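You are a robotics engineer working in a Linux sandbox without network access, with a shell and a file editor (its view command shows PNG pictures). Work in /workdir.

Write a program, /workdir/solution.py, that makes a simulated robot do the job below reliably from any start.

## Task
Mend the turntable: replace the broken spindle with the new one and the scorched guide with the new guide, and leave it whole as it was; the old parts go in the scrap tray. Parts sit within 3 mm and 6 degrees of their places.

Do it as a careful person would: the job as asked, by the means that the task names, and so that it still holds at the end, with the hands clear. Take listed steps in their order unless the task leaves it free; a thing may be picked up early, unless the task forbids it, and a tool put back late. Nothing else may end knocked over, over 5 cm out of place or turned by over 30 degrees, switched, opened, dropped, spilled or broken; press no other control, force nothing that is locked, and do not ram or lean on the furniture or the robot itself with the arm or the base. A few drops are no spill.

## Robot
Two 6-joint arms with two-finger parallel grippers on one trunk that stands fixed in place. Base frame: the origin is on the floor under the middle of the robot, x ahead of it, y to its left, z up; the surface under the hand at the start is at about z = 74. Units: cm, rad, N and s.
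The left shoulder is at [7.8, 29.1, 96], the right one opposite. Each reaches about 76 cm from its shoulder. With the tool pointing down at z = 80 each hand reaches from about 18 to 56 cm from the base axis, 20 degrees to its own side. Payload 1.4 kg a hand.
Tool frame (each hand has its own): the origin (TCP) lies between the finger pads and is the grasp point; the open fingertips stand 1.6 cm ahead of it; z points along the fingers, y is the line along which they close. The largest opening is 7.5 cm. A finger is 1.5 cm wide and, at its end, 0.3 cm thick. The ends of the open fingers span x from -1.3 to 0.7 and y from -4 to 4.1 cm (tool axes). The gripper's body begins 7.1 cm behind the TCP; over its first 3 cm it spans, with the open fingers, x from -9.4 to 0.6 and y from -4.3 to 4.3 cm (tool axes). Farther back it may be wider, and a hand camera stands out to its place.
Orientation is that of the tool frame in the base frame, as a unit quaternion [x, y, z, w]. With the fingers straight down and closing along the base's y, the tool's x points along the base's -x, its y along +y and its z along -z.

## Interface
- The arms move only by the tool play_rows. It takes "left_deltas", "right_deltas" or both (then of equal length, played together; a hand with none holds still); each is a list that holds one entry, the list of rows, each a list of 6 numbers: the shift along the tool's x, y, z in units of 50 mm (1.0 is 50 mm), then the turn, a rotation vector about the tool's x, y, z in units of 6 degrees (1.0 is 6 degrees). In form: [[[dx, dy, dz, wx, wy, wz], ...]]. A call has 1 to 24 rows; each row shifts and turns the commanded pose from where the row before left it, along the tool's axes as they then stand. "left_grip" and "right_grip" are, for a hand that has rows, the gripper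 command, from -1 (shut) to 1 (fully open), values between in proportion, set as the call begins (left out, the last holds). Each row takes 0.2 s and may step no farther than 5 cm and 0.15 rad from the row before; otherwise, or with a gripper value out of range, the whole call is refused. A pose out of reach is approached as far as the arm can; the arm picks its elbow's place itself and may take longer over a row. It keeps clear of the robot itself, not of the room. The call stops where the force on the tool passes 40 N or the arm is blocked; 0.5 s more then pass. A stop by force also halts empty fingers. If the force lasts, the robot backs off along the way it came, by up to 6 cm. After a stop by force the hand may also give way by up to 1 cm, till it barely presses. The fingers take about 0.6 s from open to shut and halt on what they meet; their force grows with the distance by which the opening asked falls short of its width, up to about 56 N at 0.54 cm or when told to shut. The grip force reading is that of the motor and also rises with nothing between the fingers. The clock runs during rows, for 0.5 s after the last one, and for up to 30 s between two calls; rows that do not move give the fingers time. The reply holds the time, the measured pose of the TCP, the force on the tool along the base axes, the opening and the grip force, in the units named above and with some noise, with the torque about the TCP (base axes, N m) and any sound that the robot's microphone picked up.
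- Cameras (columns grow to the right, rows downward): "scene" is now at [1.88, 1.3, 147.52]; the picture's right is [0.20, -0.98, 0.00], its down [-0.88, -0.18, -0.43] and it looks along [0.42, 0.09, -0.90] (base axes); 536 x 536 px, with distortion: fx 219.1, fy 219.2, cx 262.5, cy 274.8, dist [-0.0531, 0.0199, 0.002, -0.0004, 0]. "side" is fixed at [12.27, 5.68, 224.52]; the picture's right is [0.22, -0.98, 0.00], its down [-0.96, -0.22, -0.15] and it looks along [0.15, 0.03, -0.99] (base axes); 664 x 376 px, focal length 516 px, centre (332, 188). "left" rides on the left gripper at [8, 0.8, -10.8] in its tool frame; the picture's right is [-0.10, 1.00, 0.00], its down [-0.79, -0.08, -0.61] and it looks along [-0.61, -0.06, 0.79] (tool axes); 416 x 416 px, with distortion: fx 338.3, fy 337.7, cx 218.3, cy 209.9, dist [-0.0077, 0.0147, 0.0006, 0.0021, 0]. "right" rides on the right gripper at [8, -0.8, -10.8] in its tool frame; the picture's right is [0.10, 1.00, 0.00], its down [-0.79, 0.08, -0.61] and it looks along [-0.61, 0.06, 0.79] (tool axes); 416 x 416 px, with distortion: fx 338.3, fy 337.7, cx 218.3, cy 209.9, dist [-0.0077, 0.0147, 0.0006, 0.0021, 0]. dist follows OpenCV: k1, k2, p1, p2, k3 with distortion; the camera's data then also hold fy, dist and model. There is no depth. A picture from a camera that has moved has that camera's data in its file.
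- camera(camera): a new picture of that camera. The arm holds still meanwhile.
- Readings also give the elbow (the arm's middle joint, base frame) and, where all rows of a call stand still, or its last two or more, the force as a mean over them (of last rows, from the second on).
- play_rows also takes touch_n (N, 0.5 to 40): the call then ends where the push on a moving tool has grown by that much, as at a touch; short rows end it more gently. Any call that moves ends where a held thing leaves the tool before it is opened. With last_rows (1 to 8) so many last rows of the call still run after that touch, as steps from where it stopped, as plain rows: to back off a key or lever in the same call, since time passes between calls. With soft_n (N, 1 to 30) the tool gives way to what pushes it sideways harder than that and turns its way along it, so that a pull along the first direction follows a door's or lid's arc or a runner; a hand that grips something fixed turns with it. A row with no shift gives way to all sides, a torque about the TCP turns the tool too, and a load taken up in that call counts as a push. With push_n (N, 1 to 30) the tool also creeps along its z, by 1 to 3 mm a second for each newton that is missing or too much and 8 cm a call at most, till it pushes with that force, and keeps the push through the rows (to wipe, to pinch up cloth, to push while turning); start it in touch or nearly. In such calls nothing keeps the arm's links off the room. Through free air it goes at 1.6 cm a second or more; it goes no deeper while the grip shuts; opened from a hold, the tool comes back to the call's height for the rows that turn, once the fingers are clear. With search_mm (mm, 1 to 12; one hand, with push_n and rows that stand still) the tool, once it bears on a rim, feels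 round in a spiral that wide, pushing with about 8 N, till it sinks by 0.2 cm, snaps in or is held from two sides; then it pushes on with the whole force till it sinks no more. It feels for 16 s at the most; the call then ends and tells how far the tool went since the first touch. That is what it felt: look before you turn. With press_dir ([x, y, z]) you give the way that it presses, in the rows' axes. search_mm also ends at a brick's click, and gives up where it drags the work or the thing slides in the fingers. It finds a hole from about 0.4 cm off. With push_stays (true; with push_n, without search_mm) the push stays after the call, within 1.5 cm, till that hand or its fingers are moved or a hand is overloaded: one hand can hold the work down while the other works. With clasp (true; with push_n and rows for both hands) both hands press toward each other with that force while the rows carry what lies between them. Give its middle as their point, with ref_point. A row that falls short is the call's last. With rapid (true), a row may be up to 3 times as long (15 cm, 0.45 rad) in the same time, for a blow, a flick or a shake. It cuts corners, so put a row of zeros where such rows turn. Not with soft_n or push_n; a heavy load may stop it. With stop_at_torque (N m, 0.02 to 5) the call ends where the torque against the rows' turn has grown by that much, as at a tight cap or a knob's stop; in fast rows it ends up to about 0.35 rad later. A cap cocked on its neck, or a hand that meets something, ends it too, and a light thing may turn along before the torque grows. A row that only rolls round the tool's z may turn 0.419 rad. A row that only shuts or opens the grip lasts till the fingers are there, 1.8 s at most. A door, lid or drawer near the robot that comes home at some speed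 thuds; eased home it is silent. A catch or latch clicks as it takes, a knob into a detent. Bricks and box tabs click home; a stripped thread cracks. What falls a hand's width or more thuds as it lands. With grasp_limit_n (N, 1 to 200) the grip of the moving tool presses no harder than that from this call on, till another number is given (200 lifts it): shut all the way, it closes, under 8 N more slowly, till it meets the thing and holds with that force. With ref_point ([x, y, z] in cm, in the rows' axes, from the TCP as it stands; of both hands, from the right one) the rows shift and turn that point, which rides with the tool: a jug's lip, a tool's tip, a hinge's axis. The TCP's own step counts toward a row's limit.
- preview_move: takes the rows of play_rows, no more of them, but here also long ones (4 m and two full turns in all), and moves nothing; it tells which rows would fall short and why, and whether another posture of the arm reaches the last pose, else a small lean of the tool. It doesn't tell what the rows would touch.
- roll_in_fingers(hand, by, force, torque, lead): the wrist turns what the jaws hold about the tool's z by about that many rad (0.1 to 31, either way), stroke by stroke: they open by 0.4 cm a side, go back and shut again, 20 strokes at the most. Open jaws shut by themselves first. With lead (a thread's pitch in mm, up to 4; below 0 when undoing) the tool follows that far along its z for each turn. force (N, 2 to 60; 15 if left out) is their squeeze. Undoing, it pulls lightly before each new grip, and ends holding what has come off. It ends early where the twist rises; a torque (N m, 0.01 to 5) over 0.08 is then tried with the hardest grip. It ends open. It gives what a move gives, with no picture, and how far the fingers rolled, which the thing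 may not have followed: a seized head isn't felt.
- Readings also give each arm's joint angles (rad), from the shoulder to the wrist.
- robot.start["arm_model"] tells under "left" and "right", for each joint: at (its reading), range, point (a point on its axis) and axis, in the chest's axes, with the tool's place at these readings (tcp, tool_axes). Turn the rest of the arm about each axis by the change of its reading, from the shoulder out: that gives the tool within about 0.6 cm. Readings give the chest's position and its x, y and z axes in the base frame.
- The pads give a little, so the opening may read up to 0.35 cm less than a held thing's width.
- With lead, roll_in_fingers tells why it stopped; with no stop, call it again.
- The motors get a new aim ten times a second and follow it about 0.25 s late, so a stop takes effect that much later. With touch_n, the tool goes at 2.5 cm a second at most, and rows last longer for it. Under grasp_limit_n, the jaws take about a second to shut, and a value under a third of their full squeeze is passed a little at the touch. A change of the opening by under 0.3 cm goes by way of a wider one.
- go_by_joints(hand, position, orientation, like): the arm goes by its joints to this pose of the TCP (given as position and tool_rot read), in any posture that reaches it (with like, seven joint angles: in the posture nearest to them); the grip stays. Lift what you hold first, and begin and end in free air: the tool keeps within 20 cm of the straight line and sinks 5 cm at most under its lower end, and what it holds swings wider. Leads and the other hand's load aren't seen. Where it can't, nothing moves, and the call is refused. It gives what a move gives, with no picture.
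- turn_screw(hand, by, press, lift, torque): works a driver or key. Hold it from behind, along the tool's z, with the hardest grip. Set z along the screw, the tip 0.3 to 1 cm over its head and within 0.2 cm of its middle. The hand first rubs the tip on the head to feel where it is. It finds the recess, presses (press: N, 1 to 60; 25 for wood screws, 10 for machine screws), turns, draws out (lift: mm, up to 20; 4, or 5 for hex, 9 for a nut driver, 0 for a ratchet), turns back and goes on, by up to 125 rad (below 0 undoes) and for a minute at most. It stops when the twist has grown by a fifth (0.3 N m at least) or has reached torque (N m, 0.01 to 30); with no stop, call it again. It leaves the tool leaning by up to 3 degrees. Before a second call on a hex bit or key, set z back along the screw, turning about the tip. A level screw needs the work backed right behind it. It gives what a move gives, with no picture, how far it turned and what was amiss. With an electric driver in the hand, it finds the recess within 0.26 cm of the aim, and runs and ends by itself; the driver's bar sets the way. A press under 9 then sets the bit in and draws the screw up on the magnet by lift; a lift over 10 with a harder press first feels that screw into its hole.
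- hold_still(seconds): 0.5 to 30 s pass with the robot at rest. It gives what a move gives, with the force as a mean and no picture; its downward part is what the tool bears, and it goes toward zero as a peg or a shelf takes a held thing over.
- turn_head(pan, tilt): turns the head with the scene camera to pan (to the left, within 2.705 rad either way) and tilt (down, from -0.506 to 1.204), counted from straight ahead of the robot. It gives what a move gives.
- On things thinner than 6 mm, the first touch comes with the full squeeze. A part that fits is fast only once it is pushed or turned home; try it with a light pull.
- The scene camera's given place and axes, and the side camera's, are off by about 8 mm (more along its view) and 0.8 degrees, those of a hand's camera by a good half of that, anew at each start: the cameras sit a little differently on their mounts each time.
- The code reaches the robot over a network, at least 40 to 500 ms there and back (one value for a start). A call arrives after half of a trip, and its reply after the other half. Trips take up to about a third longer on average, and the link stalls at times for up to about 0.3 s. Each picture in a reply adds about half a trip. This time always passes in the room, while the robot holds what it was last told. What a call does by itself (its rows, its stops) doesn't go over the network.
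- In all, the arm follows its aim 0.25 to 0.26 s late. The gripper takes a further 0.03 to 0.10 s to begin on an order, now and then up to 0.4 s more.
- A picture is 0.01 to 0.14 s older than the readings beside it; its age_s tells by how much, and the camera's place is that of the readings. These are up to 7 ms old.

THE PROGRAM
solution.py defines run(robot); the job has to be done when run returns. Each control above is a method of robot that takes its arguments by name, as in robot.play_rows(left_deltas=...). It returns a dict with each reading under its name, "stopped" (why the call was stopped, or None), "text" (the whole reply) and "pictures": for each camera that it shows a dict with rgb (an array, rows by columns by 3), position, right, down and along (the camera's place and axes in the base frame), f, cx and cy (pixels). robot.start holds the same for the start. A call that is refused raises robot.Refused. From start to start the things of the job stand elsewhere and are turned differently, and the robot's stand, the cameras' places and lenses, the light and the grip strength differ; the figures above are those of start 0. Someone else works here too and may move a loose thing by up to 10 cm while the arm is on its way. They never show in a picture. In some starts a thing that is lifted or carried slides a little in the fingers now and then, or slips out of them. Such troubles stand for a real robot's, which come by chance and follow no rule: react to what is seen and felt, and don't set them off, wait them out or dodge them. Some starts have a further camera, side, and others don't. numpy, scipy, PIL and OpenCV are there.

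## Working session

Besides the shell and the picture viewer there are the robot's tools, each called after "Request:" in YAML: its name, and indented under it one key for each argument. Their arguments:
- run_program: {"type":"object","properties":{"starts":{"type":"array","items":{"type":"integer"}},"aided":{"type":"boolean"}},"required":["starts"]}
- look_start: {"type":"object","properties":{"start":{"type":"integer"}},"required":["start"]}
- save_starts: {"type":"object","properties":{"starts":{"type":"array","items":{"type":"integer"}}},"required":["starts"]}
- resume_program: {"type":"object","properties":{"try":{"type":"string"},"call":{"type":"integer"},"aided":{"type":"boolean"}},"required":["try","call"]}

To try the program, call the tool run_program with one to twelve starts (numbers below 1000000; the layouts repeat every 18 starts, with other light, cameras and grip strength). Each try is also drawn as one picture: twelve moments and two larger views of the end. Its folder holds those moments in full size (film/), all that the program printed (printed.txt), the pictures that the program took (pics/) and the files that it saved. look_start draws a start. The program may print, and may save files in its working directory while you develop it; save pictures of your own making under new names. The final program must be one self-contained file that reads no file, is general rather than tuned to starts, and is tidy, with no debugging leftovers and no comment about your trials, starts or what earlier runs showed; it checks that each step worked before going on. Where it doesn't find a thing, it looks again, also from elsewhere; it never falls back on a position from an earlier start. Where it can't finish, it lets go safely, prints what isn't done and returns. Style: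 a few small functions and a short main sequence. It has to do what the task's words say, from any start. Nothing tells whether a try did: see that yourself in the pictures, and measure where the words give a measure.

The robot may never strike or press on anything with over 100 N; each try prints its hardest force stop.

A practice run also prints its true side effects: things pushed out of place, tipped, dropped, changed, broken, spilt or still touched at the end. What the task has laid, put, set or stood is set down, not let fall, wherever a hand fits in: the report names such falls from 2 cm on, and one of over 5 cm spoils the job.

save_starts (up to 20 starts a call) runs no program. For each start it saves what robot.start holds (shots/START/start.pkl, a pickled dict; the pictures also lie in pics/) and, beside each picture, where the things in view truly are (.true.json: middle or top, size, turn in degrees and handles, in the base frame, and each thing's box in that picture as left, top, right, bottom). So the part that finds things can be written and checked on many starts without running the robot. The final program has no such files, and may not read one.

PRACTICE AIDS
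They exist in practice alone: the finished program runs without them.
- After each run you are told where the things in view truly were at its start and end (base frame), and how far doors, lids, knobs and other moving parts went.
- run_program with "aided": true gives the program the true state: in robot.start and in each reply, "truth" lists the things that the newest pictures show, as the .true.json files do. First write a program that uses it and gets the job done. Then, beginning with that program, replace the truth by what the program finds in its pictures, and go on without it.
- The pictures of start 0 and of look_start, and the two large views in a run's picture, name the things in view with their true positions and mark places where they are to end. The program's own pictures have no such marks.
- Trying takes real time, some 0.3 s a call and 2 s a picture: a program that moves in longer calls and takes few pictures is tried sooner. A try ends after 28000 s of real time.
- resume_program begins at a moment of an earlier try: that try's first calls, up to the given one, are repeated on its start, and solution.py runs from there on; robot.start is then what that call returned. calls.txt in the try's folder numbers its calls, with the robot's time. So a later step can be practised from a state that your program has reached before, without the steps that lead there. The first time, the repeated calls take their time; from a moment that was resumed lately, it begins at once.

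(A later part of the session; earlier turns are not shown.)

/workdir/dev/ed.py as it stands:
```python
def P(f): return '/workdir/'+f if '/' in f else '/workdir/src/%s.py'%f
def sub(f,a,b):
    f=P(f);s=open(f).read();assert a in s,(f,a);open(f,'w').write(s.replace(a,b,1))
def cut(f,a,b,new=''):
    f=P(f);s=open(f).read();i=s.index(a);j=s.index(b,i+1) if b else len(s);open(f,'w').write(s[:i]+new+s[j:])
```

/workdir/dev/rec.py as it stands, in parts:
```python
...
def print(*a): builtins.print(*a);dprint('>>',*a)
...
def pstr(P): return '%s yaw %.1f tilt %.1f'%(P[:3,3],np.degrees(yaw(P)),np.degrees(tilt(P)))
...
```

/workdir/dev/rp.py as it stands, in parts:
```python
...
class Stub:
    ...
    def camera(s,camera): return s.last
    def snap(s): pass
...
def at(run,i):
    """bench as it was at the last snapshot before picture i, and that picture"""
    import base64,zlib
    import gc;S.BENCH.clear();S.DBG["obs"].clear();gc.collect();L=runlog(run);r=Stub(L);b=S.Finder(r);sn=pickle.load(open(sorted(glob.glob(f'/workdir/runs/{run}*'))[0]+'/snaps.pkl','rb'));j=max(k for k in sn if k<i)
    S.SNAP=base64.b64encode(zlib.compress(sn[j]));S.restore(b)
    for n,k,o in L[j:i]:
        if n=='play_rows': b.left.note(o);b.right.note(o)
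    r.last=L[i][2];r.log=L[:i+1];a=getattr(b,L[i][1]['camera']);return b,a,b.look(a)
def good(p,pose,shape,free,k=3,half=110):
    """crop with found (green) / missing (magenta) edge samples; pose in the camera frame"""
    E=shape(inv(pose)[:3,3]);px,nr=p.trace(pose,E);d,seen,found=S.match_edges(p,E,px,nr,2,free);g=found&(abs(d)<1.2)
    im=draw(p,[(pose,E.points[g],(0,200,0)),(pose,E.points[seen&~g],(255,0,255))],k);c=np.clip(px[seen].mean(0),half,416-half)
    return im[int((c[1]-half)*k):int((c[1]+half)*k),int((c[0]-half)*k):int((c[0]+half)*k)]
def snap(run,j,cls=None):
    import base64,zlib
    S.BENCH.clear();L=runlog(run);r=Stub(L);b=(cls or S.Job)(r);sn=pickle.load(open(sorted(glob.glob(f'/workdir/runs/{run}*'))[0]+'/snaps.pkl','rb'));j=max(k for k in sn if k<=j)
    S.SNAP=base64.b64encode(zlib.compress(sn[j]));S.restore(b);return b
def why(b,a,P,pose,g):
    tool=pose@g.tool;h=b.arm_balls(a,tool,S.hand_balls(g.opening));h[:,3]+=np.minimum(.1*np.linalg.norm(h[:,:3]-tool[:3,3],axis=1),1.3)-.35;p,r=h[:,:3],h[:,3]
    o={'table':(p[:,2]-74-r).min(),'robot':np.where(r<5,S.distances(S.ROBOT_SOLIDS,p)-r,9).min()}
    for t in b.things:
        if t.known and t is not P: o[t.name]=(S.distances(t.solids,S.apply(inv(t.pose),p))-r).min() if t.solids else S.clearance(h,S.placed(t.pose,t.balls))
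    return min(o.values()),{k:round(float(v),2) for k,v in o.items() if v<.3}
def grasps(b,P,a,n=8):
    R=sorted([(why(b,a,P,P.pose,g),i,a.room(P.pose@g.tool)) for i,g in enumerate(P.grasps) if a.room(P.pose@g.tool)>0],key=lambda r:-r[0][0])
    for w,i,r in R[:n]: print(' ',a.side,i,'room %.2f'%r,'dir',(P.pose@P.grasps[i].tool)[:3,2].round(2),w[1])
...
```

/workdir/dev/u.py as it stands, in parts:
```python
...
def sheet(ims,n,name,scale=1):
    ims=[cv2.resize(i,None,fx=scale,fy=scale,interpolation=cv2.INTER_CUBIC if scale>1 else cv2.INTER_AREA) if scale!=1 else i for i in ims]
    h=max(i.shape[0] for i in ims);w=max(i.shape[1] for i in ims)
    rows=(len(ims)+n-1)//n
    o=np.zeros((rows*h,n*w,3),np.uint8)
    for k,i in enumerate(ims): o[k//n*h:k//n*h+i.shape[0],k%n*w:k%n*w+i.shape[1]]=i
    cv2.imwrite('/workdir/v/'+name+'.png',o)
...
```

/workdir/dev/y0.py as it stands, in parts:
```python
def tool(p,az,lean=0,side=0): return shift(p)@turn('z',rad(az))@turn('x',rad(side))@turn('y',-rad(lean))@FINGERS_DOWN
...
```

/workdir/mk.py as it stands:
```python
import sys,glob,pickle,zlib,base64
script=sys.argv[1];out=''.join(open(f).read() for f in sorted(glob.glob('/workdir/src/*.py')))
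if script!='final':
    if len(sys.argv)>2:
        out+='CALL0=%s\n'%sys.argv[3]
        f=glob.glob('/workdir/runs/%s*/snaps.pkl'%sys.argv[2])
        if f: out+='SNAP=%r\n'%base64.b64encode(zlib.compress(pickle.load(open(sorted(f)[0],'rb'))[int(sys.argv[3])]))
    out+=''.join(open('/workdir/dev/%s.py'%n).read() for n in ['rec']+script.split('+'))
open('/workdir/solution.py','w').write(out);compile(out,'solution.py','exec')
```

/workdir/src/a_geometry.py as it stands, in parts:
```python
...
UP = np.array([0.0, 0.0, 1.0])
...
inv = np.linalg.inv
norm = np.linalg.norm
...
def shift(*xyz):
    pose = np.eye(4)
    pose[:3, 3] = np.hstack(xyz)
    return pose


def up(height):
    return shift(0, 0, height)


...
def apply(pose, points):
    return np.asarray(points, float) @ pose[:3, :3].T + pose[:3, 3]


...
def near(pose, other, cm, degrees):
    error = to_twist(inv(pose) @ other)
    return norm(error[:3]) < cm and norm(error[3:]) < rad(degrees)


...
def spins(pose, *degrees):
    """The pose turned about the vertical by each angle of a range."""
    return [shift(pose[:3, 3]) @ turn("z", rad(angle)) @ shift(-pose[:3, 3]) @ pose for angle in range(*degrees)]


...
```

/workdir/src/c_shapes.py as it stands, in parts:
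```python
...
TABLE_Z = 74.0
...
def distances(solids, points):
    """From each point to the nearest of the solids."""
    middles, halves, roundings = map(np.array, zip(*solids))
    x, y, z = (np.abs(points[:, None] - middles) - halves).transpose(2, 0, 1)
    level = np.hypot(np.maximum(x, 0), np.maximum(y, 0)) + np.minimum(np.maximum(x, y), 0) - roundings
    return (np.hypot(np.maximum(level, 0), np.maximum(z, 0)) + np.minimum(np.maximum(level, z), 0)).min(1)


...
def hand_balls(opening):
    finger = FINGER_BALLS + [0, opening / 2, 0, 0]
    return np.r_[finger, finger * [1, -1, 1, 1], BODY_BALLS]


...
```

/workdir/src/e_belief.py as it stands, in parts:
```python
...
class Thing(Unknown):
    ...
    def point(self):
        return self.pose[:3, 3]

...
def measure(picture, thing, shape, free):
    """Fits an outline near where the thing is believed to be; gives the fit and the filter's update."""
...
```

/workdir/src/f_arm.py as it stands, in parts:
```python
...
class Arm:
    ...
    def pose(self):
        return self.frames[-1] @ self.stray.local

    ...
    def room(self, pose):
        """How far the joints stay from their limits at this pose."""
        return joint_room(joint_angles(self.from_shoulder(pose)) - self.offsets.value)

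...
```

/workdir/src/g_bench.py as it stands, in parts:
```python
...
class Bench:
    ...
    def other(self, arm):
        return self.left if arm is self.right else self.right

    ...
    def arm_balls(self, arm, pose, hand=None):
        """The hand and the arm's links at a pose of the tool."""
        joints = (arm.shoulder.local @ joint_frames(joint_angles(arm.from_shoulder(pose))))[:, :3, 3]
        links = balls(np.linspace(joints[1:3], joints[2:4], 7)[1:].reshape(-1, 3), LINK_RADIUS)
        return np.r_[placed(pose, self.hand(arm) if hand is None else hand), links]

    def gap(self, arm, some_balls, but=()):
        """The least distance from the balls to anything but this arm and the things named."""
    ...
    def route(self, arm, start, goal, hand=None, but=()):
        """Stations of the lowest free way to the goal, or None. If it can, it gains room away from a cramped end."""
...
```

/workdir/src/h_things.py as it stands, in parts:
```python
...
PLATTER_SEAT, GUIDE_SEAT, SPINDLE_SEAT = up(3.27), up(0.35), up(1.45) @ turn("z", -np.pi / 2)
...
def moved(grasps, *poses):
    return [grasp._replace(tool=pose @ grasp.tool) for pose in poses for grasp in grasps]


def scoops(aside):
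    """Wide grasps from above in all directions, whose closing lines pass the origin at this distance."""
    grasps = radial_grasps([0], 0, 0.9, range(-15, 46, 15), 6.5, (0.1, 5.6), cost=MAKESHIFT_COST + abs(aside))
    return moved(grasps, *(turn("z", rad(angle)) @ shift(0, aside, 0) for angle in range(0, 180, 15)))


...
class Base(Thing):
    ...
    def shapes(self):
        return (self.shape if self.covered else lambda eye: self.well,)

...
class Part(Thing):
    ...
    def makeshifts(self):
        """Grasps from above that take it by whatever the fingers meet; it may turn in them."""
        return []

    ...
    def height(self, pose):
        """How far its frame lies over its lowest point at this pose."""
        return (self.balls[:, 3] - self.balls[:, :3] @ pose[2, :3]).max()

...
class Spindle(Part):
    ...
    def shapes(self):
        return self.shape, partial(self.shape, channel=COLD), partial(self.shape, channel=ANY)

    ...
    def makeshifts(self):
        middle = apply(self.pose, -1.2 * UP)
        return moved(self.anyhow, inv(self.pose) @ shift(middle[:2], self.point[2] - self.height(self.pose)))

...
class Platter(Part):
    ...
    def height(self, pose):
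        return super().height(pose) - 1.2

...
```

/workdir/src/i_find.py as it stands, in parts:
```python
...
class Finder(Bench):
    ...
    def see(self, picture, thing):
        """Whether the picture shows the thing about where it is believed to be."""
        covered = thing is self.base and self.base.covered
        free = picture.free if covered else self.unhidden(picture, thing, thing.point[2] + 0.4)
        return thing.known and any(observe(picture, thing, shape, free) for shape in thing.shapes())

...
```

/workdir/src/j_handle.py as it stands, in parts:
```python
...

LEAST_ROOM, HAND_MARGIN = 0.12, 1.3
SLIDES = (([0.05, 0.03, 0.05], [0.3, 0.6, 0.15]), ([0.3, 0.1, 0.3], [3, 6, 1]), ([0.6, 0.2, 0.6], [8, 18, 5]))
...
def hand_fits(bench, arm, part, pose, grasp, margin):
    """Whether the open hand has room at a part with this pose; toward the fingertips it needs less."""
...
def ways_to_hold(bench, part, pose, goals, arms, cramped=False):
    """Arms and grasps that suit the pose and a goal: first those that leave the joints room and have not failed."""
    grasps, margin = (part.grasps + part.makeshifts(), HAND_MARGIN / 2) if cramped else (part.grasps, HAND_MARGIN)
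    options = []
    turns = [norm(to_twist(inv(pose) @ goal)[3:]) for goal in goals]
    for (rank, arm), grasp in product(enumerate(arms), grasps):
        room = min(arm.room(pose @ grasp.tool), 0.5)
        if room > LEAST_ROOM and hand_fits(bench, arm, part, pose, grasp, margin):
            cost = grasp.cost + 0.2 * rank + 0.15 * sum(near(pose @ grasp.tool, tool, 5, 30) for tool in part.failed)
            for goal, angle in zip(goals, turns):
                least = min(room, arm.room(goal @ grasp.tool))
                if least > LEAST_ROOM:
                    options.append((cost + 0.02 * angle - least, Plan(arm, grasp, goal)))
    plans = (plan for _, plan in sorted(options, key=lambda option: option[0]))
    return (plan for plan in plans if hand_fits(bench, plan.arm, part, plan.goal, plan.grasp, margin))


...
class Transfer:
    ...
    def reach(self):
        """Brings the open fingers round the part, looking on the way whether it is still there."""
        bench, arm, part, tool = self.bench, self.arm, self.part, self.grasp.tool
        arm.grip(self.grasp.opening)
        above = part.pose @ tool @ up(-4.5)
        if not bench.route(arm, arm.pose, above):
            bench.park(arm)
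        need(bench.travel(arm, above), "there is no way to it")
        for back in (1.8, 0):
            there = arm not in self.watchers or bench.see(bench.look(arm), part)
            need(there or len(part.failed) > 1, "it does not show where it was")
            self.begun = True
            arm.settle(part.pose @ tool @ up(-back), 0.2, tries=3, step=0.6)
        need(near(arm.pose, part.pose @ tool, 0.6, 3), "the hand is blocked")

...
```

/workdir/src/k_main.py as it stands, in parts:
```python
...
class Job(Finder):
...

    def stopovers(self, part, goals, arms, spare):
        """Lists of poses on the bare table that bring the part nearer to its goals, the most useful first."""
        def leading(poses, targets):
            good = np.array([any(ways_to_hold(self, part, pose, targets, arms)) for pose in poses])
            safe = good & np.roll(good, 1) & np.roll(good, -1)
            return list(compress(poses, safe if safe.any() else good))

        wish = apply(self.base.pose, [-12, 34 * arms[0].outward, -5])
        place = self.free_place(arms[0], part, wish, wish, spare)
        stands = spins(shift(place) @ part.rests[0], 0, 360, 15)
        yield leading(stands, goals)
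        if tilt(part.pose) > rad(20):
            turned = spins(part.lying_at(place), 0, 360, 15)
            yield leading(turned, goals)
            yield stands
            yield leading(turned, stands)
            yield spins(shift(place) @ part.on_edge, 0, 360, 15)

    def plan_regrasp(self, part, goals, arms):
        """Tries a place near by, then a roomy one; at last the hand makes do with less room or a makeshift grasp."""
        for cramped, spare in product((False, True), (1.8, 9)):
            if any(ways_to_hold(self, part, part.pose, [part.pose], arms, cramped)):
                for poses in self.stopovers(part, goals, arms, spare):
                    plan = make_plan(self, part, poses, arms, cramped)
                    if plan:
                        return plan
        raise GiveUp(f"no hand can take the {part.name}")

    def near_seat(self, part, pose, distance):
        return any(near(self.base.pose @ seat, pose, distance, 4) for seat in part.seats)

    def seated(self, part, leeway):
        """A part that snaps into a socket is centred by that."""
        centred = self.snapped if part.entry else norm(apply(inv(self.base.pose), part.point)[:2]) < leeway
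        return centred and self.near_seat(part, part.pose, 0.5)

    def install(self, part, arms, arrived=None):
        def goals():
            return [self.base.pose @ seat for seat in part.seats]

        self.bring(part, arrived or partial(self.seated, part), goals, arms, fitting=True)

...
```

Request:
run_program:
  starts: [310010,310011,310001,310003,310005,310006,310008,310009]
  aided: true

```text
start 310010: the program ran to its end; ended at 601 s after 248 calls; force stops 0; side effects: none; picture: runs/092_start310010/film.png
truly, at the start (base frame, cm): new guide middle [41.1, 33.1, 74.7], turned -84.0 degrees; glass platter middle [43.0, 3.0, 81.1], turned -90.0 degrees; new spindle middle [29.4, -15.5, 75.4], turned 115.0 degrees; scrap top [49.5, -29.0, 74.4], turned -90.0 degrees; first new guide wheel middle [41.9, 25.2, 74.7], turned to -0.0 degrees (shut 0.0, open 360.0); drilled block middle [31.5, -22.0, 74.8], turned -90.0 degrees; third new guide wheel middle [33.8, 36.4, 74.7], turned to -0.0 degrees (shut 0.0, open 360.0); second new guide wheel middle [47.6, 37.8, 74.7], turned to -0.0 degrees (shut 0.0, open 360.0); scrap tray middle [49.5, -29.0, 75.5], turned -90.0 degrees
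truly, at the end (base frame, cm): new guide middle [36.6, 37.8, 74.7], turned -51.0 degrees; glass platter middle [43.3, 54.4, 75.5], turned -89.0 degrees; new spindle middle [43.0, 2.8, 79.0], turned -91.0 degrees; broken spindle middle [48.7, -29.6, 75.9], turned -126.0 degrees; scorched guide middle [42.9, 3.0, 79.2], turned -40.0 degrees; scrap top [49.5, -29.0, 74.4], turned -90.0 degrees; drilled block middle [31.5, -22.0, 74.8], turned -90.0 degrees; scrap tray middle [49.5, -29.0, 75.5], turned -90.0 degrees; first scorched guide wheel middle [49.0, -2.2, 79.2], turned to 7.1 degrees (shut 0.0, open 360.0); third scorched guide wheel middle [35.3, 0.3, 79.2], turned to 9.2 degrees (shut 0.0, open 360.0)
truly, parts that move: first new guide wheel turns from 0 (shut) to 360 (open) degrees: -0 at the start, -8.4 to 3.9 on the way, 3.9 at the end; third new guide wheel turns from 0 (shut) to 360 (open) degrees: -0 at the start, -7.9 to -0 on the way, -7.9 at the end; second new guide wheel turns from 0 (shut) to 360 (open) degrees: -0 at the start, -0 to -0 on the way, -0 at the end; third scorched guide wheel turns from 0 (shut) to 360 (open) degrees: 9.2 at the start, 9.2 to 9.2 on the way, 9.2 at the end; first scorched guide wheel turns from 0 (shut) to 360 (open) degrees: 7.1 at the start, 7.1 to 7.1 on the way, 7.1 at the end; second scorched guide wheel turns from 0 (shut) to 360 (open) degrees: -11.8 at the start, -11.8 to -11.8 on the way, -11.8 at the end
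broken spindle: it is not between the fingers; trying again
new spindle: it is not between the fingers; trying again
spindle replaced True True

start 310011: the program ran to its end; ended at 762 s after 285 calls; force stops 0; side effects: none; picture: runs/092_start310011/film.png
truly, at the start (base frame, cm): new guide middle [50.5, 33.9, 74.7], turned -65.0 degrees; glass platter middle [48.0, 3.0, 81.1], turned -90.0 degrees; new spindle middle [36.1, -31.6, 75.4], turned 5.0 degrees; scrap top [54.5, -29.0, 74.4], turned -90.0 degrees; drilled block middle [36.5, -22.0, 74.8], turned -90.0 degrees; third new guide wheel middle [42.6, 34.6, 74.7], turned to -0.0 degrees (shut 0.0, open 360.0); scrap tray middle [54.5, -29.0, 75.5], turned -90.0 degrees; second new guide wheel middle [55.2, 40.4, 74.7], turned to -0.0 degrees (shut 0.0, open 360.0)
truly, at the end (base frame, cm): new guide middle [50.5, 33.9, 74.7], turned -65.0 degrees; glass platter middle [48.1, 55.0, 75.2], turned -90.0 degrees; new spindle middle [41.5, -8.9, 80.5], turned -82.0 degrees; broken spindle middle [52.8, -30.8, 75.8], turned 99.0 degrees; scorched guide middle [47.9, 3.0, 79.2], turned -40.0 degrees; scrap top [54.5, -29.4, 74.4], turned -89.0 degrees; drilled block middle [36.5, -22.0, 74.8], turned -90.0 degrees; second new guide wheel middle [55.2, 40.4, 74.7], turned to -0.0 degrees (shut 0.0, open 360.0); scrap tray middle [54.5, -29.4, 75.5], turned -89.0 degrees
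truly, parts that move: third new guide wheel turns from 0 (shut) to 360 (open) degrees: -0 at the start, -0 to -0 on the way, -0 at the end; second new guide wheel turns from 0 (shut) to 360 (open) degrees: -0 at the start, -0 to -0 on the way, -0 at the end; first new guide wheel turns from 0 (shut) to 360 (open) degrees: -0 at the start, -0 to -0 on the way, -0 at the end; third scorched guide wheel turns from 0 (shut) to 360 (open) degrees: 4.5 at the start, 4.5 to 4.5 on the way, 4.5 at the end; first scorched guide wheel turns from 0 (shut) to 360 (open) degrees: 3 at the start, 3 to 3 on the way, 3 at the end; second scorched guide wheel turns from 0 (shut) to 360 (open) degrees: -11.3 at the start, -11.3 to -11.3 on the way, -11.3 at the end
broken spindle: it is not between the fingers; trying again
new spindle: it is not between the fingers; trying again
new spindle: it is not between the fingers; trying again
new spindle: there is no way to it; trying again
new spindle: there is no way to it; trying again
new spindle: there is no way to it; trying again
new spindle: there is no way to it; trying again
new spindle: there is no way to it; trying again
new spindle: there is no way to it; trying again
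new spindle: there is no way to it; trying again
new spindle: there is no way to it; trying again
new spindle: there is no way to it; trying again
new spindle: there is no way to it; trying again
EXC GiveUp('the new spindle does not get to its place')

start 310001: the program ran to its end; ended at 453 s after 209 calls; force stops 0; side effects: none; picture: runs/092_start310001/film.png
truly, at the start (base frame, cm): new guide middle [36.1, 29.0, 74.7], turned -84.0 degrees; glass platter middle [33.0, -2.0, 81.1], turned -90.0 degrees; new spindle middle [21.3, -32.5, 75.4], turned 146.0 degrees; scorched guide middle [33.0, -2.0, 79.2], turned -40.0 degrees; scrap top [39.5, -34.0, 74.4], turned -90.0 degrees; scrap tray middle [39.5, -34.0, 75.5], turned -90.0 degrees; drilled block middle [21.5, -27.0, 74.8], turned -90.0 degrees; first new guide wheel middle [36.9, 21.1, 74.7], turned to 0.0 degrees (shut 0.0, open 360.0); second new guide wheel middle [42.6, 33.8, 74.7], turned to -0.0 degrees (shut 0.0, open 360.0); leaflet middle [66.4, 1.4, 87.3], turned -84.0 degrees
truly, at the end (base frame, cm): new guide middle [36.1, 29.0, 74.7], turned -84.0 degrees; glass platter middle [35.4, 50.7, 75.2], turned -28.0 degrees; new spindle middle [24.6, -19.6, 75.4], turned 145.0 degrees; broken spindle middle [41.6, -34.9, 75.9], turned -78.0 degrees; scorched guide middle [32.8, -2.0, 79.2], turned -40.0 degrees; scrap top [39.5, -34.0, 74.4], turned -90.0 degrees; second new guide wheel middle [42.6, 33.8, 74.7], turned to -0.0 degrees (shut 0.0, open 360.0); drilled block middle [21.5, -27.0, 74.8], turned -90.0 degrees; scrap tray middle [39.5, -34.0, 75.5], turned -90.0 degrees; third scorched guide wheel middle [25.3, -4.8, 79.2], turned to -8.3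 degrees (shut 0.0, open 360.0)
truly, parts that move: first new guide wheel turns from 0 (shut) to 360 (open) degrees: 0 at the start, 0 to 0 on the way, 0 at the end; second new guide wheel turns from 0 (shut) to 360 (open) degrees: -0 at the start, -0 to -0 on the way, -0 at the end; third new guide wheel turns from 0 (shut) to 360 (open) degrees: -0 at the start, -0 to -0 on the way, -0 at the end; third scorched guide wheel turns from 0 (shut) to 360 (open) degrees: -8.3 at the start, -8.3 to -8.3 on the way, -8.3 at the end; second scorched guide wheel turns from 0 (shut) to 360 (open) degrees: -10.2 at the start, -10.2 to -10.2 on the way, -10.2 at the end; first scorched guide wheel turns from 0 (shut) to 360 (open) degrees: 23.8 at the start, 23.8 to 23.8 on the way, 23.8 at the end
broken spindle: it is not between the fingers; trying again
new spindle: it is not between the fingers; trying again
EXC GiveUp('no hand can take the new spindle')

start 310003: the program ran to its end; ended at 476 s after 225 calls; force stops 0; side effects: none; picture: runs/092_start310003/film.png
truly, at the start (base frame, cm): new guide middle [43.3, 41.2, 74.7], turned -71.0 degrees; glass platter middle [43.0, 13.0, 81.1], turned -90.0 degrees; new spindle middle [33.7, -23.4, 75.4], turned 0.0 degrees; scorched guide middle [43.0, 13.0, 79.2], turned -40.0 degrees; scrap top [49.5, -19.0, 74.4], turned -90.0 degrees; drilled block middle [31.5, -12.0, 74.8], turned -90.0 degrees; first new guide wheel middle [45.9, 33.7, 74.7], turned to -0.0 degrees (shut 0.0, open 360.0); scrap tray middle [49.5, -19.0, 75.5], turned -90.0 degrees
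truly, at the end (base frame, cm): new guide middle [43.3, 41.2, 74.7], turned -71.0 degrees; glass platter middle [40.9, 62.8, 75.2], turned -59.0 degrees; new spindle middle [43.0, 12.8, 79.0], turned -91.0 degrees; broken spindle middle [53.5, -20.1, 75.9], turned -14.0 degrees; scorched guide middle [42.9, 12.9, 79.2], turned -40.0 degrees; scrap top [49.6, -19.5, 74.4], turned -90.0 degrees; scrap tray middle [49.6, -19.5, 75.5], turned -90.0 degrees; drilled block middle [31.5, -12.0, 74.8], turned -90.0 degrees; first scorched guide wheel middle [49.0, 7.8, 79.2], turned to 9.6 degrees (shut 0.0, open 360.0)
truly, parts that move: first new guide wheel turns from 0 (shut) to 360 (open) degrees: -0 at the start, -0 to -0 on the way, -0 at the end; third new guide wheel turns from 0 (shut) to 360 (open) degrees: -0 at the start, -0 to -0 on the way, -0 at the end; second new guide wheel turns from 0 (shut) to 360 (open) degrees: -0 at the start, -0 to -0 on the way, -0 at the end; third scorched guide wheel turns from 0 (shut) to 360 (open) degrees: 1.9 at the start, 1.9 to 1.9 on the way, 1.9 at the end; first scorched guide wheel turns from 0 (shut) to 360 (open) degrees: 9.6 at the start, 9.6 to 9.6 on the way, 9.6 at the end; second scorched guide wheel turns from 0 (shut) to 360 (open) degrees: -8.2 at the start, -8.2 to -8.2 on the way, -8.2 at the end
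broken spindle: it is not between the fingers; trying again
new spindle: it is not between the fingers; trying again
spindle replaced True True

start 310005: the program ran to its end; ended at 276 s after 132 calls; force stops 0; side effects: none; picture: runs/092_start310005/film.png
truly, at the start (base frame, cm): new guide middle [44.1, 22.2, 74.7], turned -64.0 degrees; glass platter middle [43.0, -7.0, 81.1], turned -90.0 degrees; new spindle middle [31.1, -40.5, 75.4], turned -85.0 degrees; scrap top [49.5, -39.0, 74.4], turned -90.0 degrees; drilled block middle [31.5, -32.0, 74.8], turned -90.0 degrees; third new guide wheel middle [36.1, 22.7, 74.7], turned to -0.0 degrees (shut 0.0, open 360.0); scrap tray middle [49.5, -39.0, 75.5], turned -90.0 degrees; second new guide wheel middle [48.6, 28.8, 74.7], turned to -0.0 degrees (shut 0.0, open 360.0)
truly, at the end (base frame, cm): new guide middle [44.1, 22.2, 74.7], turned -64.0 degrees; glass platter middle [39.5, 47.5, 75.2], turned -68.0 degrees; new spindle middle [31.1, -40.5, 75.4], turned -85.0 degrees; broken spindle middle [41.2, -25.4, 75.4], turned -147.0 degrees; scorched guide middle [42.9, -7.2, 79.2], turned -40.0 degrees; scrap top [49.5, -39.0, 74.4], turned -90.0 degrees; drilled block middle [31.5, -32.0, 74.8], turned -90.0 degrees; scrap tray middle [49.5, -39.0, 75.5], turned -90.0 degrees; second new guide wheel middle [48.6, 28.8, 74.7], turned to -0.0 degrees (shut 0.0, open 360.0); third scorched guide wheel middle [35.3, -9.9, 79.2], turned to -24.5 degrees (shut 0.0, open 360.0)
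truly, parts that move: third new guide wheel turns from 0 (shut) to 360 (open) degrees: -0 at the start, -0 to -0 on the way, -0 at the end; second new guide wheel turns from 0 (shut) to 360 (open) degrees: -0 at the start, -0 to -0 on the way, -0 at the end; first new guide wheel turns from 0 (shut) to 360 (open) degrees: -0 at the start, -0 to -0 on the way, -0 at the end; third scorched guide wheel turns from 0 (shut) to 360 (open) degrees: -24.5 at the start, -24.5 to -24.5 on the way, -24.5 at the end; second scorched guide wheel turns from 0 (shut) to 360 (open) degrees: -6.3 at the start, -6.3 to -6.3 on the way, -6.3 at the end; first scorched guide wheel turns from 0 (shut) to 360 (open) degrees: 0.6 at the start, 0.6 to 0.6 on the way, 0.6 at the end
broken spindle: it is not between the fingers; trying again
EXC GiveUp('no hand can take the broken spindle')

start 310006: the program ran to its end; ended at 528 s after 226 calls; force stops 0; side effects: none; picture: runs/092_start310006/film.png
truly, at the start (base frame, cm): new guide middle [46.1, 42.0, 74.7], turned -66.0 degrees; glass platter middle [48.0, 13.0, 81.1], turned -90.0 degrees; new spindle middle [31.5, -14.1, 75.2], turned -95.0 degrees; scorched guide middle [48.0, 13.0, 79.2], turned -40.0 degrees; scrap top [54.5, -19.0, 74.4], turned -90.0 degrees; drilled block middle [36.2, -15.4, 74.8], turned -92.0 degrees; third new guide wheel middle [38.1, 42.8, 74.7], turned to -0.0 degrees (shut 0.0, open 360.0); scrap tray middle [54.5, -19.0, 75.5], turned -90.0 degrees; second new guide wheel middle [50.7, 48.5, 74.7], turned to -0.0 degrees (shut 0.0, open 360.0)
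truly, at the end (base frame, cm): new guide middle [46.1, 42.0, 74.7], turned -66.0 degrees; glass platter middle [41.8, 69.9, 75.2], turned -78.0 degrees; new spindle middle [48.0, 12.8, 79.0], turned -90.0 degrees; broken spindle middle [54.6, -20.3, 75.9], turned -113.0 degrees; scorched guide middle [48.1, 12.9, 79.2], turned -40.0 degrees; scrap top [54.9, -19.0, 74.4], turned -91.0 degrees; drilled block middle [36.2, -15.4, 74.8], turned -92.0 degrees; scrap tray middle [54.9, -19.0, 75.5], turned -91.0 degrees; second new guide wheel middle [50.7, 48.5, 74.7], turned to -0.0 degrees (shut 0.0, open 360.0); third scorched guide wheel middle [40.6, 10.1, 79.2], turned to -3.9 degrees (shut 0.0, open 360.0); first scorched guide wheel middle [54.2, 7.7, 79.2], turned to 3.7 degrees (shut 0.0, open 360.0)
truly, parts that move: third new guide wheel turns from 0 (shut) to 360 (open) degrees: -0 at the start, -0 to -0 on the way, -0 at the end; second new guide wheel turns from 0 (shut) to 360 (open) degrees: -0 at the start, -0 to -0 on the way, -0 at the end; first new guide wheel turns from 0 (shut) to 360 (open) degrees: 0 at the start, 0 to 0 on the way, 0 at the end; third scorched guide wheel turns from 0 (shut) to 360 (open) degrees: -3.9 at the start, -3.9 to -3.9 on the way, -3.9 at the end; first scorched guide wheel turns from 0 (shut) to 360 (open) degrees: 3.7 at the start, 3.7 to 3.7 on the way, 3.7 at the end; second scorched guide wheel turns from 0 (shut) to 360 (open) degrees: 5.1 at the start, 5.1 to 5.1 on the way, 5.1 at the end
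broken spindle: it is not between the fingers; trying again
new spindle: it is not between the fingers; trying again
spindle replaced True True

start 310008: the program ran to its end; ended at 474 s after 234 calls; force stops 0; side effects: none; picture: runs/092_start310008/film.png
truly, at the start (base frame, cm): new guide middle [41.6, 25.2, 74.7], turned -82.0 degrees; glass platter middle [48.0, -7.0, 81.1], turned -90.0 degrees; new spindle middle [29.2, -25.8, 75.4], turned -58.0 degrees; scorched guide middle [48.0, -7.0, 79.2], turned -40.0 degrees; scrap top [54.5, -39.0, 74.4], turned -90.0 degrees; drilled block middle [36.5, -32.0, 74.8], turned -90.0 degrees; first new guide wheel middle [42.8, 17.3, 74.7], turned to 0.0 degrees (shut 0.0, open 360.0); third new guide wheel middle [34.2, 28.2, 74.7], turned to -0.0 degrees (shut 0.0, open 360.0); scrap tray middle [54.5, -39.0, 75.5], turned -90.0 degrees; second new guide wheel middle [47.9, 30.2, 74.7], turned to -0.0 degrees (shut 0.0, open 360.0)
truly, at the end (base frame, cm): new guide middle [41.6, 25.2, 74.7], turned -82.0 degrees; glass platter middle [45.2, 47.2, 75.2], turned -69.0 degrees; new spindle middle [48.0, -7.2, 79.0], turned -90.0 degrees; broken spindle middle [54.7, -40.2, 75.9], turned -110.0 degrees; scorched guide middle [47.9, -7.1, 79.2], turned -40.0 degrees; scrap top [54.8, -39.1, 74.4], turned -91.0 degrees; first scorched guide wheel middle [54.0, -12.2, 79.2], turned to 5.2 degrees (shut 0.0, open 360.0); third scorched guide wheel middle [40.4, -9.8, 79.2], turned to -2.2 degrees (shut 0.0, open 360.0); second scorched guide wheel middle [49.3, 0.8, 79.2], turned to -7.6 degrees (shut 0.0, open 360.0); second new guide wheel middle [47.9, 30.2, 74.7], turned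 to -0.0 degrees (shut 0.0, open 360.0); drilled block middle [36.5, -32.0, 74.8], turned -90.0 degrees; leaflet middle [80.1, 4.4, 87.3], turned -90.0 degrees; scrap tray middle [54.8, -39.1, 75.5], turned -91.0 degrees
truly, parts that move: first new guide wheel turns from 0 (shut) to 360 (open) degrees: 0 at the start, 0 to 0 on the way, 0 at the end; third new guide wheel turns from 0 (shut) to 360 (open) degrees: -0 at the start, -0 to -0 on the way, -0 at the end; second new guide wheel turns from 0 (shut) to 360 (open) degrees: -0 at the start, -0 to -0 on the way, -0 at the end; third scorched guide wheel turns from 0 (shut) to 360 (open) degrees: -2.2 at the start, -2.2 to -2.2 on the way, -2.2 at the end; second scorched guide wheel turns from 0 (shut) to 360 (open) degrees: -7.6 at the start, -7.6 to -7.6 on the way, -7.6 at the end; first scorched guide wheel turns from 0 (shut) to 360 (open) degrees: 5.2 at the start, 5.2 to 5.2 on the way, 5.2 at the end
broken spindle: it is not between the fingers; trying again
new spindle: it is not between the fingers; trying again
EXC GiveUp('no hand can take the new spindle')

start 310009: the program ran to its end; ended at 699 s after 311 calls; force stops 0; side effects: none; picture: runs/092_start310009/film.png
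truly, at the start (base frame, cm): new guide middle [42.5, 39.4, 74.7], turned -57.0 degrees; glass platter middle [43.0, 8.0, 81.1], turned -90.0 degrees; new spindle middle [26.0, -16.7, 75.4], turned 6.0 degrees; scrap top [49.5, -24.0, 74.4], turned -90.0 degrees; drilled block middle [31.5, -17.0, 74.8], turned -90.0 degrees; scrap tray middle [49.5, -24.0, 75.5], turned -90.0 degrees; third new guide wheel middle [34.5, 39.0, 74.7], turned to -0.0 degrees (shut 0.0, open 360.0)
truly, at the end (base frame, cm): new guide middle [42.5, 39.4, 74.7], turned -57.0 degrees; glass platter middle [42.1, 60.8, 75.2], turned -69.0 degrees; new spindle middle [43.0, 7.8, 79.0], turned -90.0 degrees; broken spindle middle [53.4, -25.3, 75.9], turned -74.0 degrees; scorched guide middle [43.0, 7.9, 79.2], turned -40.0 degrees; scrap top [50.2, -23.9, 74.4], turned -92.0 degrees; second new guide wheel middle [46.1, 46.6, 74.7], turned to -0.0 degrees (shut 0.0, open 360.0); drilled block middle [31.5, -17.0, 74.8], turned -90.0 degrees; scrap tray middle [50.2, -23.9, 75.5], turned -92.0 degrees; first scorched guide wheel middle [49.1, 2.8, 79.2], turned to 7.2 degrees (shut 0.0, open 360.0)
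truly, parts that move: third new guide wheel turns from 0 (shut) to 360 (open) degrees: -0 at the start, -0 to -0 on the way, -0 at the end; first new guide wheel turns from 0 (shut) to 360 (open) degrees: 0 at the start, 0 to 0 on the way, 0 at the end; second new guide wheel turns from 0 (shut) to 360 (open) degrees: -0 at the start, -0 to -0 on the way, -0 at the end; third scorched guide wheel turns from 0 (shut) to 360 (open) degrees: -1.2 at the start, -1.2 to -1.2 on the way, -1.2 at the end; first scorched guide wheel turns from 0 (shut) to 360 (open) degrees: 7.2 at the start, 7.2 to 7.2 on the way, 7.2 at the end; second scorched guide wheel turns from 0 (shut) to 360 (open) degrees: 1 at the start, 1 to 1 on the way, 1 at the end
broken spindle: it is not between the fingers; trying again
new spindle: it is not between the fingers; trying again
spindle replaced True True
```

```bash
cd /workdir; f(){ grep -v 'scrap tray' | sed -e 's/spindle//; s/  */ /g' | cut -c1-140; }; sed -n '1,/Traceback/p' runs/092_start310008/dbg.txt | grep -v '^#' | f | tail -16; for s in 310001 310005; do echo == $s; sed -n '1,/Traceback/p' runs/092_start$s/dbg.txt | grep -v '^#' | grep -v ' NO ' | f | tail -4; done; echo == 310011;  sed -n '1,/Traceback/p' runs/092_start310011/dbg.txt | f | tail -9
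```

```text
 pic 189 r new OK 0.73/67 chi 1 [ 37.03 -41.5 76.19] yaw -3.1 tilt 57.8 TRUE [38.2, -41.7, 75.5] -3.0 57
 pic 196 r new NO 0.33/33 chi 1 [ 36.96 -41.39 79.1 ] yaw -3.1 tilt 57.5 TRUE [38.1, -41.6, 78.5] -6.0 56
 pic 196 r new OK* 0.92/91 chi 1 [ 37.01 -41.4 79.22] yaw -3.1 tilt 57.3 TRUE [38.1, -41.6, 78.5] -6.0 56
 pic 200 r base OK* 0.98/88 chi 1 [47.88 -6.81 79. ] yaw 0.5 tilt 0.1 
 pic 200 r new NO 0.42/41 chi 0 [47.81 -6.71 83.35] yaw -89.5 tilt 0.2 rel [-0.06 0.11 4.35] TRUE [47.9, -7.0, 81.9] -90.0 1
 pic 200 r new OK* 0.95/93 chi 0 [47.81 -6.71 83.34] yaw -89.6 tilt 0.2 rel [-0.06 0.1 4.33] TRUE [47.9, -7.0, 81.9] -90.0 1
 pic 211 r base OK* 0.96/64 chi 3 [47.88 -6.8 79. ] yaw 0.5 tilt 0.1 
 pic 211 r new NO 0.46/45 chi 0 [47.98 -6.73 82.27] yaw -89.5 tilt 0.8 rel [0.11 0.07 3.26] TRUE [48.1, -7.1, 80.8] -90.0 1
 pic 211 r new OK* 0.90/89 chi 0 [47.99 -6.73 82.26] yaw -89.5 tilt 0.9 rel [0.11 0.07 3.26] TRUE [48.1, -7.1, 80.8] -90.0 1
 pic 213 r base OK* 0.94/63 chi 0 [47.88 -6.8 79.01] yaw 0.5 tilt 0.1 
 pic 213 r new NO 0.46/45 chi 0 [47.99 -6.75 82.25] yaw -89.5 tilt 0.9 rel [0.12 0.05 3.25] TRUE [48.1, -7.1, 80.8] -90.0 1
 pic 213 r new OK* 0.91/90 chi 0 [47.99 -6.76 82.25] yaw -89.5 tilt 1.0 rel [0.12 0.04 3.24] TRUE [48.1, -7.1, 80.8] -90.0 1
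 pic 234 r base OK* 0.95/87 chi 0 [47.88 -6.79 79.01] yaw 0.5 tilt 0.1 
 pic 234 r new OK 0.75/86 chi 2 [47.89 -6.98 80.01] yaw -90.0 tilt 3.3 rel [-0.02 -0.18 1. ] TRUE [48.0, -7.2, 79.0] -90.0 0
 pic 234 r new OK 0.78/90 chi 1 [47.89 -6.98 79.98] yaw -90.0 tilt 4.0 rel [-0.02 -0.17 0.97] TRUE [48.0, -7.2, 79.0] -90.0 0
Traceback (most recent call last):
== 310001
 pic 162 r new OK 0.86/93 chi 1 [ 24.37 -20.13 75.17] yaw -53.7 tilt 174.4 TRUE [24.6, -19.6, 75.4] 145.0 0
 pic 169 r new OK 0.70/73 chi 9 [ 24.57 -20.28 75.14] yaw 48.6 tilt 176.3 TRUE [24.6, -19.6, 75.4] 145.0 0
 pic 172 r new OK 0.78/82 chi 3 [ 24.57 -20.2 75.19] yaw 65.9 tilt 176.0 TRUE [24.6, -19.6, 75.4] 145.0 0
Traceback (most recent call last):
== 310005
 pic 123 r broken OK* 0.73/51 chi 0 [ 39.54 -24.94 76.04] yaw -42.1 tilt 58.4 TRUE [41.2, -25.4, 75.4] -147.0 59
 pic 126 r broken OK* 0.64/41 chi 4 [ 39.39 -25.05 75.83] yaw -42.0 tilt 58.2 TRUE [41.2, -25.4, 75.4] -147.0 59
 pic 129 r broken OK 0.70/26 chi 0 [ 39.39 -25.05 75.81] yaw -162.1 tilt 58.1 TRUE [41.2, -25.4, 75.4] -147.0 59
Traceback (most recent call last):
== 310011
>> PLAN 278 new right open 7.0 slant 90 [ -5.44 -11.97 2.41] yaw -69.9 tilt 57.1 TRUE [41.5, -8.9, 80.5] 57 -> [-0. 0. 1.] 0
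#280 t740 r to [ 32. -42. 97.] err [ 0.01 -0.13 0. ] [-0.1 -0.1 0.1] trim 4 Fz -1.5 w 6.94 
>> new : there is no way to it; trying again
#281 t751 r to [41.4 -8.8 90.6] err [ 0.11 0.07 -0.18] [ 0.1 -0.1 -0.1] trim 4 Fz -0.5 w 6.94 
 pic 283 r new OK 0.79/73 chi 0 [42.32 -9.14 81.44] yaw -69.7 tilt 57.4 TRUE [41.5, -8.9, 80.5] -82.0 57
>> PLAN 283 new right open 7.0 slant 90 [ -5.54 -12. 2.43] yaw -69.8 tilt 57.4 TRUE [41.5, -8.9, 80.5] 57 -> [-0. 0. 1.] 0
#285 t762 r to [ 32. -42. 97.] err [-0.13 -0.04 0.08] [0.1 0.1 0.2] trim 3 Fz 0.5 w 6.94 
>> new : there is no way to it; trying again
Traceback (most recent call last):
```

```bash
cd /workdir/dev; cat > t.py <<'E'
from rp import *
ims=[];th=S.thinned;sil=S.silhouette
for old in (0,1):
    if old: S.thinned=lambda e,x,s:x;S.silhouette=lambda e,p,c,s,h=():sil(e,p,c,.2 if s==.16 else s,h)
    b,a,p=at('092_start310008',234);P=b.new_spindle;b.see(p,b.base)
    for sh in P.shapes():
        f,_=S.measure(p,P,sh,p.free);print(old,'%.2f/%d'%(f.share,f.count),S.pstr(inv(b.base.pose)@p.camera.pose@f.pose))
        if not old: ims.append(good(p,f.pose,sh,p.free,3,60))
sheet(ims,3,'a')
E
python t.py
```

```text
   pic 234 r base OK* 0.95/87 chi 0 [47.88 -6.79 79.01] yaw 0.5 tilt 0.1  
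0 0.75/86 [-0.02 -0.18  1.  ] yaw -90.4 tilt 3.4
0 0.15/17 [-0.   -0.17  1.18] yaw -90.9 tilt 3.8
0 0.84/95 [-0.01 -0.14  1.17] yaw -90.5 tilt 3.3
   pic 234 r base OK* 0.95/87 chi 0 [47.88 -6.79 79.01] yaw 0.5 tilt 0.1  
1 0.83/89 [-0.01 -0.24  0.69] yaw -90.6 tilt 3.6
1 0.16/17 [-0.   -0.16  1.21] yaw -90.8 tilt 3.8
1 0.82/88 [-0.02 -0.21  0.87] yaw -90.6 tilt 4.0
```

View /workdir/v/a.png

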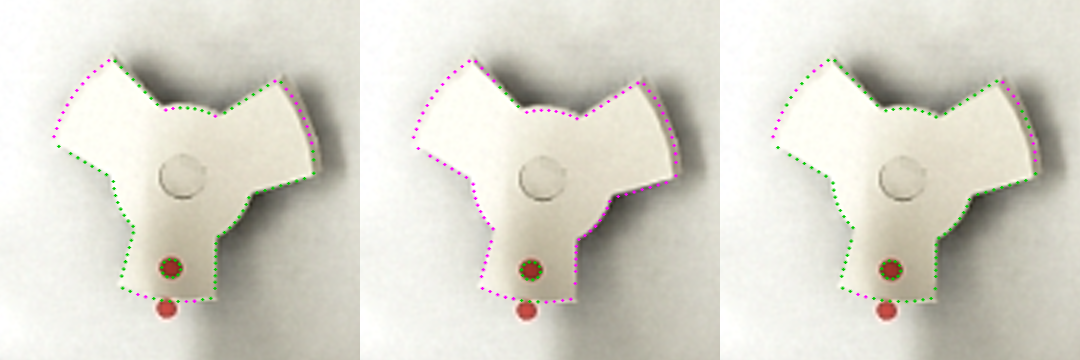

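```bash
cd /workdir/dev; cat > e.py <<'E'
from ed import *
cut('k_main','    def seated(','    def install(','''    def seated(self, part, leeway):
        """A part that snaps into a socket is centred by that, and cannot sit too low."""
        if part.entry:
            return self.snapped and near(self.base.pose @ up(-0.5) @ SPINDLE_SEAT, part.pose, 1.0, 7)
        return norm(apply(inv(self.base.pose), part.point)[:2]) < leeway and self.near_seat(part, part.pose, 0.5)

''')
E
python e.py; cat > t.py <<'E'
from rp import *
from collections import Counter
for run,nm in (('092_start310001','new_spindle'),('092_start310005','old_spindle')):
    b=snap(run,999);P=getattr(b,nm);print(run,S.pstr(inv(b.base.pose)@P.pose))
    for a in (b.right,b.left):
        C=Counter()
        for g in P.makeshifts():
            if a.room(P.pose@g.tool)<.12: C['room']+=1
            elif S.hand_fits(b,a,P,P.pose,g,.65): C['fits']+=1
            else: w=why(b,a,P,P.pose,g)[1];C[min(w,key=w.get)]+=1
        print(a.side,C)
    P.grasps=P.makeshifts();grasps(b,P,b.right,5)
b=snap('092_start310011',999);P=b.new_spindle;G=[b.base.pose@s for s in P.seats]
for pl in S.ways_to_hold(b,P,P.pose,G,[b.right,b.left]):
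    a=pl.arm;ab=P.pose@pl.grasp.tool@S.up(-4.5);print(a.side,ab[:3,2].round(2),'room %.2f'%a.room(ab),'gap %.2f'%b.gap(a,b.arm_balls(a,ab)),b.route(a,a.pose,ab) is not None,b.route(a,a.pose,ab,None,[b.other(a)]) is not None,b.other(a).pose[:3,3])
E
python t.py
```

```text
092_start310001 [ -8.28 -17.71  -3.84] yaw 66.9 tilt 176.0
right Counter({'room': 158, 'robot': 96, 'base': 77, 'fits': 17, 'scrap tray': 12})
left Counter({'room': 281, 'base': 39, 'robot': 33, 'scorched guide': 6, 'fits': 1})
  right 253 room 0.46 dir [-0.13  0.48 -0.87] {}
  right 16 room 0.40 dir [ 0. -0. -1.] {}
  right 126 room 0.09 dir [ 0. -0. -1.] {}
  right 3 room 0.36 dir [-0.    0.5  -0.87] {}
  right 124 room 0.33 dir [ 0.    0.71 -0.71] {'scrap tray': 0.28}
092_start310005 [ -2.27 -17.29  -3.24] yaw -160.8 tilt 58.1
right Counter({'base': 168, 'room': 144, 'scrap tray': 38, 'drilled block': 4, 'new spindle': 4, 'scorched guide': 2})
left Counter({'room': 355, 'base': 5})
  right 134 room 0.01 dir [-0.18  0.68 -0.71] {'base': 0.18, 'scrap tray': 0.03}
  right 232 room 0.08 dir [-0.07 -0.25 -0.97] {'base': 0.03, 'scrap tray': -0.05}
  right 123 room 0.52 dir [ 0.    0.5  -0.87] {'base': -0.12}
  right 13 room 0.20 dir [-0.13  0.48 -0.87] {'base': -0.15, 'scrap tray': -0.05}
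  right 231 room 0.22 dir [-0. -0. -1.] {'scrap tray': -0.19}
right [-0.26  0.06 -0.96] room -0.07 gap 3.46 False False [31.9  41.9  96.91]
```

```bash
cd /workdir/dev; grep -c "cannot sit too low" ../src/k_main.py; cat > e.py <<'E'
from ed import *
sub('h_things','''        middle = apply(self.pose, -1.2 * UP)
        return moved(self.anyhow, inv(self.pose) @ shift(middle[:2], self.point[2] - self.height(self.pose)))''','''        middle, floor = apply(self.pose, -1.2 * UP), max(self.point[2] - self.height(self.pose), TABLE_Z)
        return moved(self.anyhow, inv(self.pose) @ shift(middle[:2], floor))''')
sub('j_handle','LEAST_ROOM, HAND_MARGIN = 0.12, 1.3','LEAST_ROOM, HAND_MARGIN, APPROACH = 0.12, 1.3, up(-4.5)')
sub('j_handle','part.pose @ tool @ up(-4.5)','part.pose @ tool @ APPROACH')
sub('j_handle','''        if room > LEAST_ROOM and hand_fits(bench, arm, part, pose, grasp, margin):
''','''        reachable = room > LEAST_ROOM and arm.room(pose @ grasp.tool @ APPROACH) > 0.04
        if reachable and hand_fits(bench, arm, part, pose, grasp, margin):
''')
sub('k_main','def stopovers(self, part, goals, arms, spare):','def stopovers(self, part, goals, arms, spare, cramped):')
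sub('k_main','''            yield spins(shift(place) @ part.on_edge, 0, 360, 15)
''','''            yield spins(shift(place) @ part.on_edge, 0, 360, 15)
            if cramped:
                yield turned
''')
sub('k_main','self.stopovers(part, goals, arms, spare)','self.stopovers(part, goals, arms, spare, cramped)')
E
python e.py; python t.py | grep -v "^  "; timeout 500 python mock.py > o2.txt; diff <(cut -d'|' -f2-8 o1.txt) <(cut -d'|' -f2-8 o2.txt) | cut -c1-200; wc -l o2.txt; cd ..; python mk.py z4
```

```text
1
092_start310001 [ -8.28 -17.71  -3.84] yaw 66.9 tilt 176.0
right Counter({'room': 158, 'robot': 96, 'base': 77, 'fits': 17, 'scrap tray': 12})
left Counter({'room': 281, 'base': 39, 'robot': 33, 'scorched guide': 6, 'fits': 1})
092_start310005 [ -2.27 -17.29  -3.24] yaw -160.8 tilt 58.1
right Counter({'base': 169, 'room': 144, 'scrap tray': 38, 'new spindle': 4, 'drilled block': 3, 'scorched guide': 2})
left Counter({'room': 355, 'base': 5})
18 o2.txt
```

```bash
cd /workdir/dev; cat > t.py <<'E'
from rp import *
b=snap('092_start310005',999);P=b.old_spindle;a=b.right;G=P.makeshifts();iB=inv(b.base.pose)
print('middle',S.apply(iB@P.pose,[0,0,-1.2]),'tray',S.pstr(iB@b.tray.pose))
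for i in (123,13,231):
    g=G[i];tool=P.pose@g.tool;h=b.arm_balls(a,tool,S.hand_balls(g.opening));h[:,3]+=np.minimum(.1*np.linalg.norm(h[:,:3]-tool[:3,3],axis=1),.65)-.35
    for t in (b.base,b.tray):
        d=S.distances(t.solids,S.apply(inv(t.pose),h[:,:3]))-h[:,3];k=d.argmin();print(i,'closing',tool[:3,1].round(1),t.name,'%.2f'%d[k],S.apply(iB,h[k,:3]).round(1),S.apply(inv(tool),h[k,:3]).round(1))
for z,op,sides in [(.9,6.5,(0,.4,-.4,.8,-.8)),(1.2,6.5,(0,.8,-.8)),(.9,6,(0,.8,-.8)),(.9,6,(0,.5,-.5,1,-1)),(1.1,6,(0,.5,-.5,1,-1))]:
    P.anyhow=[g._replace(opening=op,tool=S.up(z-.9)@g.tool) for s in sides for g in S.scoops(s)]
    print(z,op,sides,sum(a.room(P.pose@g.tool)>.12 and S.hand_fits(b,a,P,P.pose,g,.65) for g in P.makeshifts()))
E
python t.py
```

```text
middle [ -1.48 -17.95  -3.88] tray [  7.29 -31.79  -2.08] yaw 0.0 tilt 0.1
123 closing [-1.  0.  0.] base -0.01 [  2.  -15.4   1.5] [-3.8 -3.6 -2.5]
123 closing [-1.  0.  0.] scrap tray 0.43 [  2.2 -18.4  -1.7] [ 0.5 -3.6 -1.3]
13 closing [-1.  -0.3 -0. ] base -0.03 [  1.5 -15.3   1.5] [-3.8 -3.6 -2.5]
13 closing [-1.  -0.3 -0. ] scrap tray -0.02 [ -4.6 -20.1  -2.2] [ 0.5  3.6 -0.8]
231 closing [ 1.  -0.3 -0. ] base 0.44 [ -4.8 -17.3  -4. ] [ 0.6 -3.4  1.2]
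231 closing [ 1.  -0.3 -0. ] scrap tray -0.17 [  1.9 -19.1  -2. ] [ 0.5  3.6 -0.8]
0.9 6.5 (0, 0.4, -0.4, 0.8, -0.8) 1
1.2 6.5 (0, 0.8, -0.8) 5
0.9 6 (0, 0.8, -0.8) 2
0.9 6 (0, 0.5, -0.5, 1, -1) 3
1.1 6 (0, 0.5, -0.5, 1, -1) 7
```

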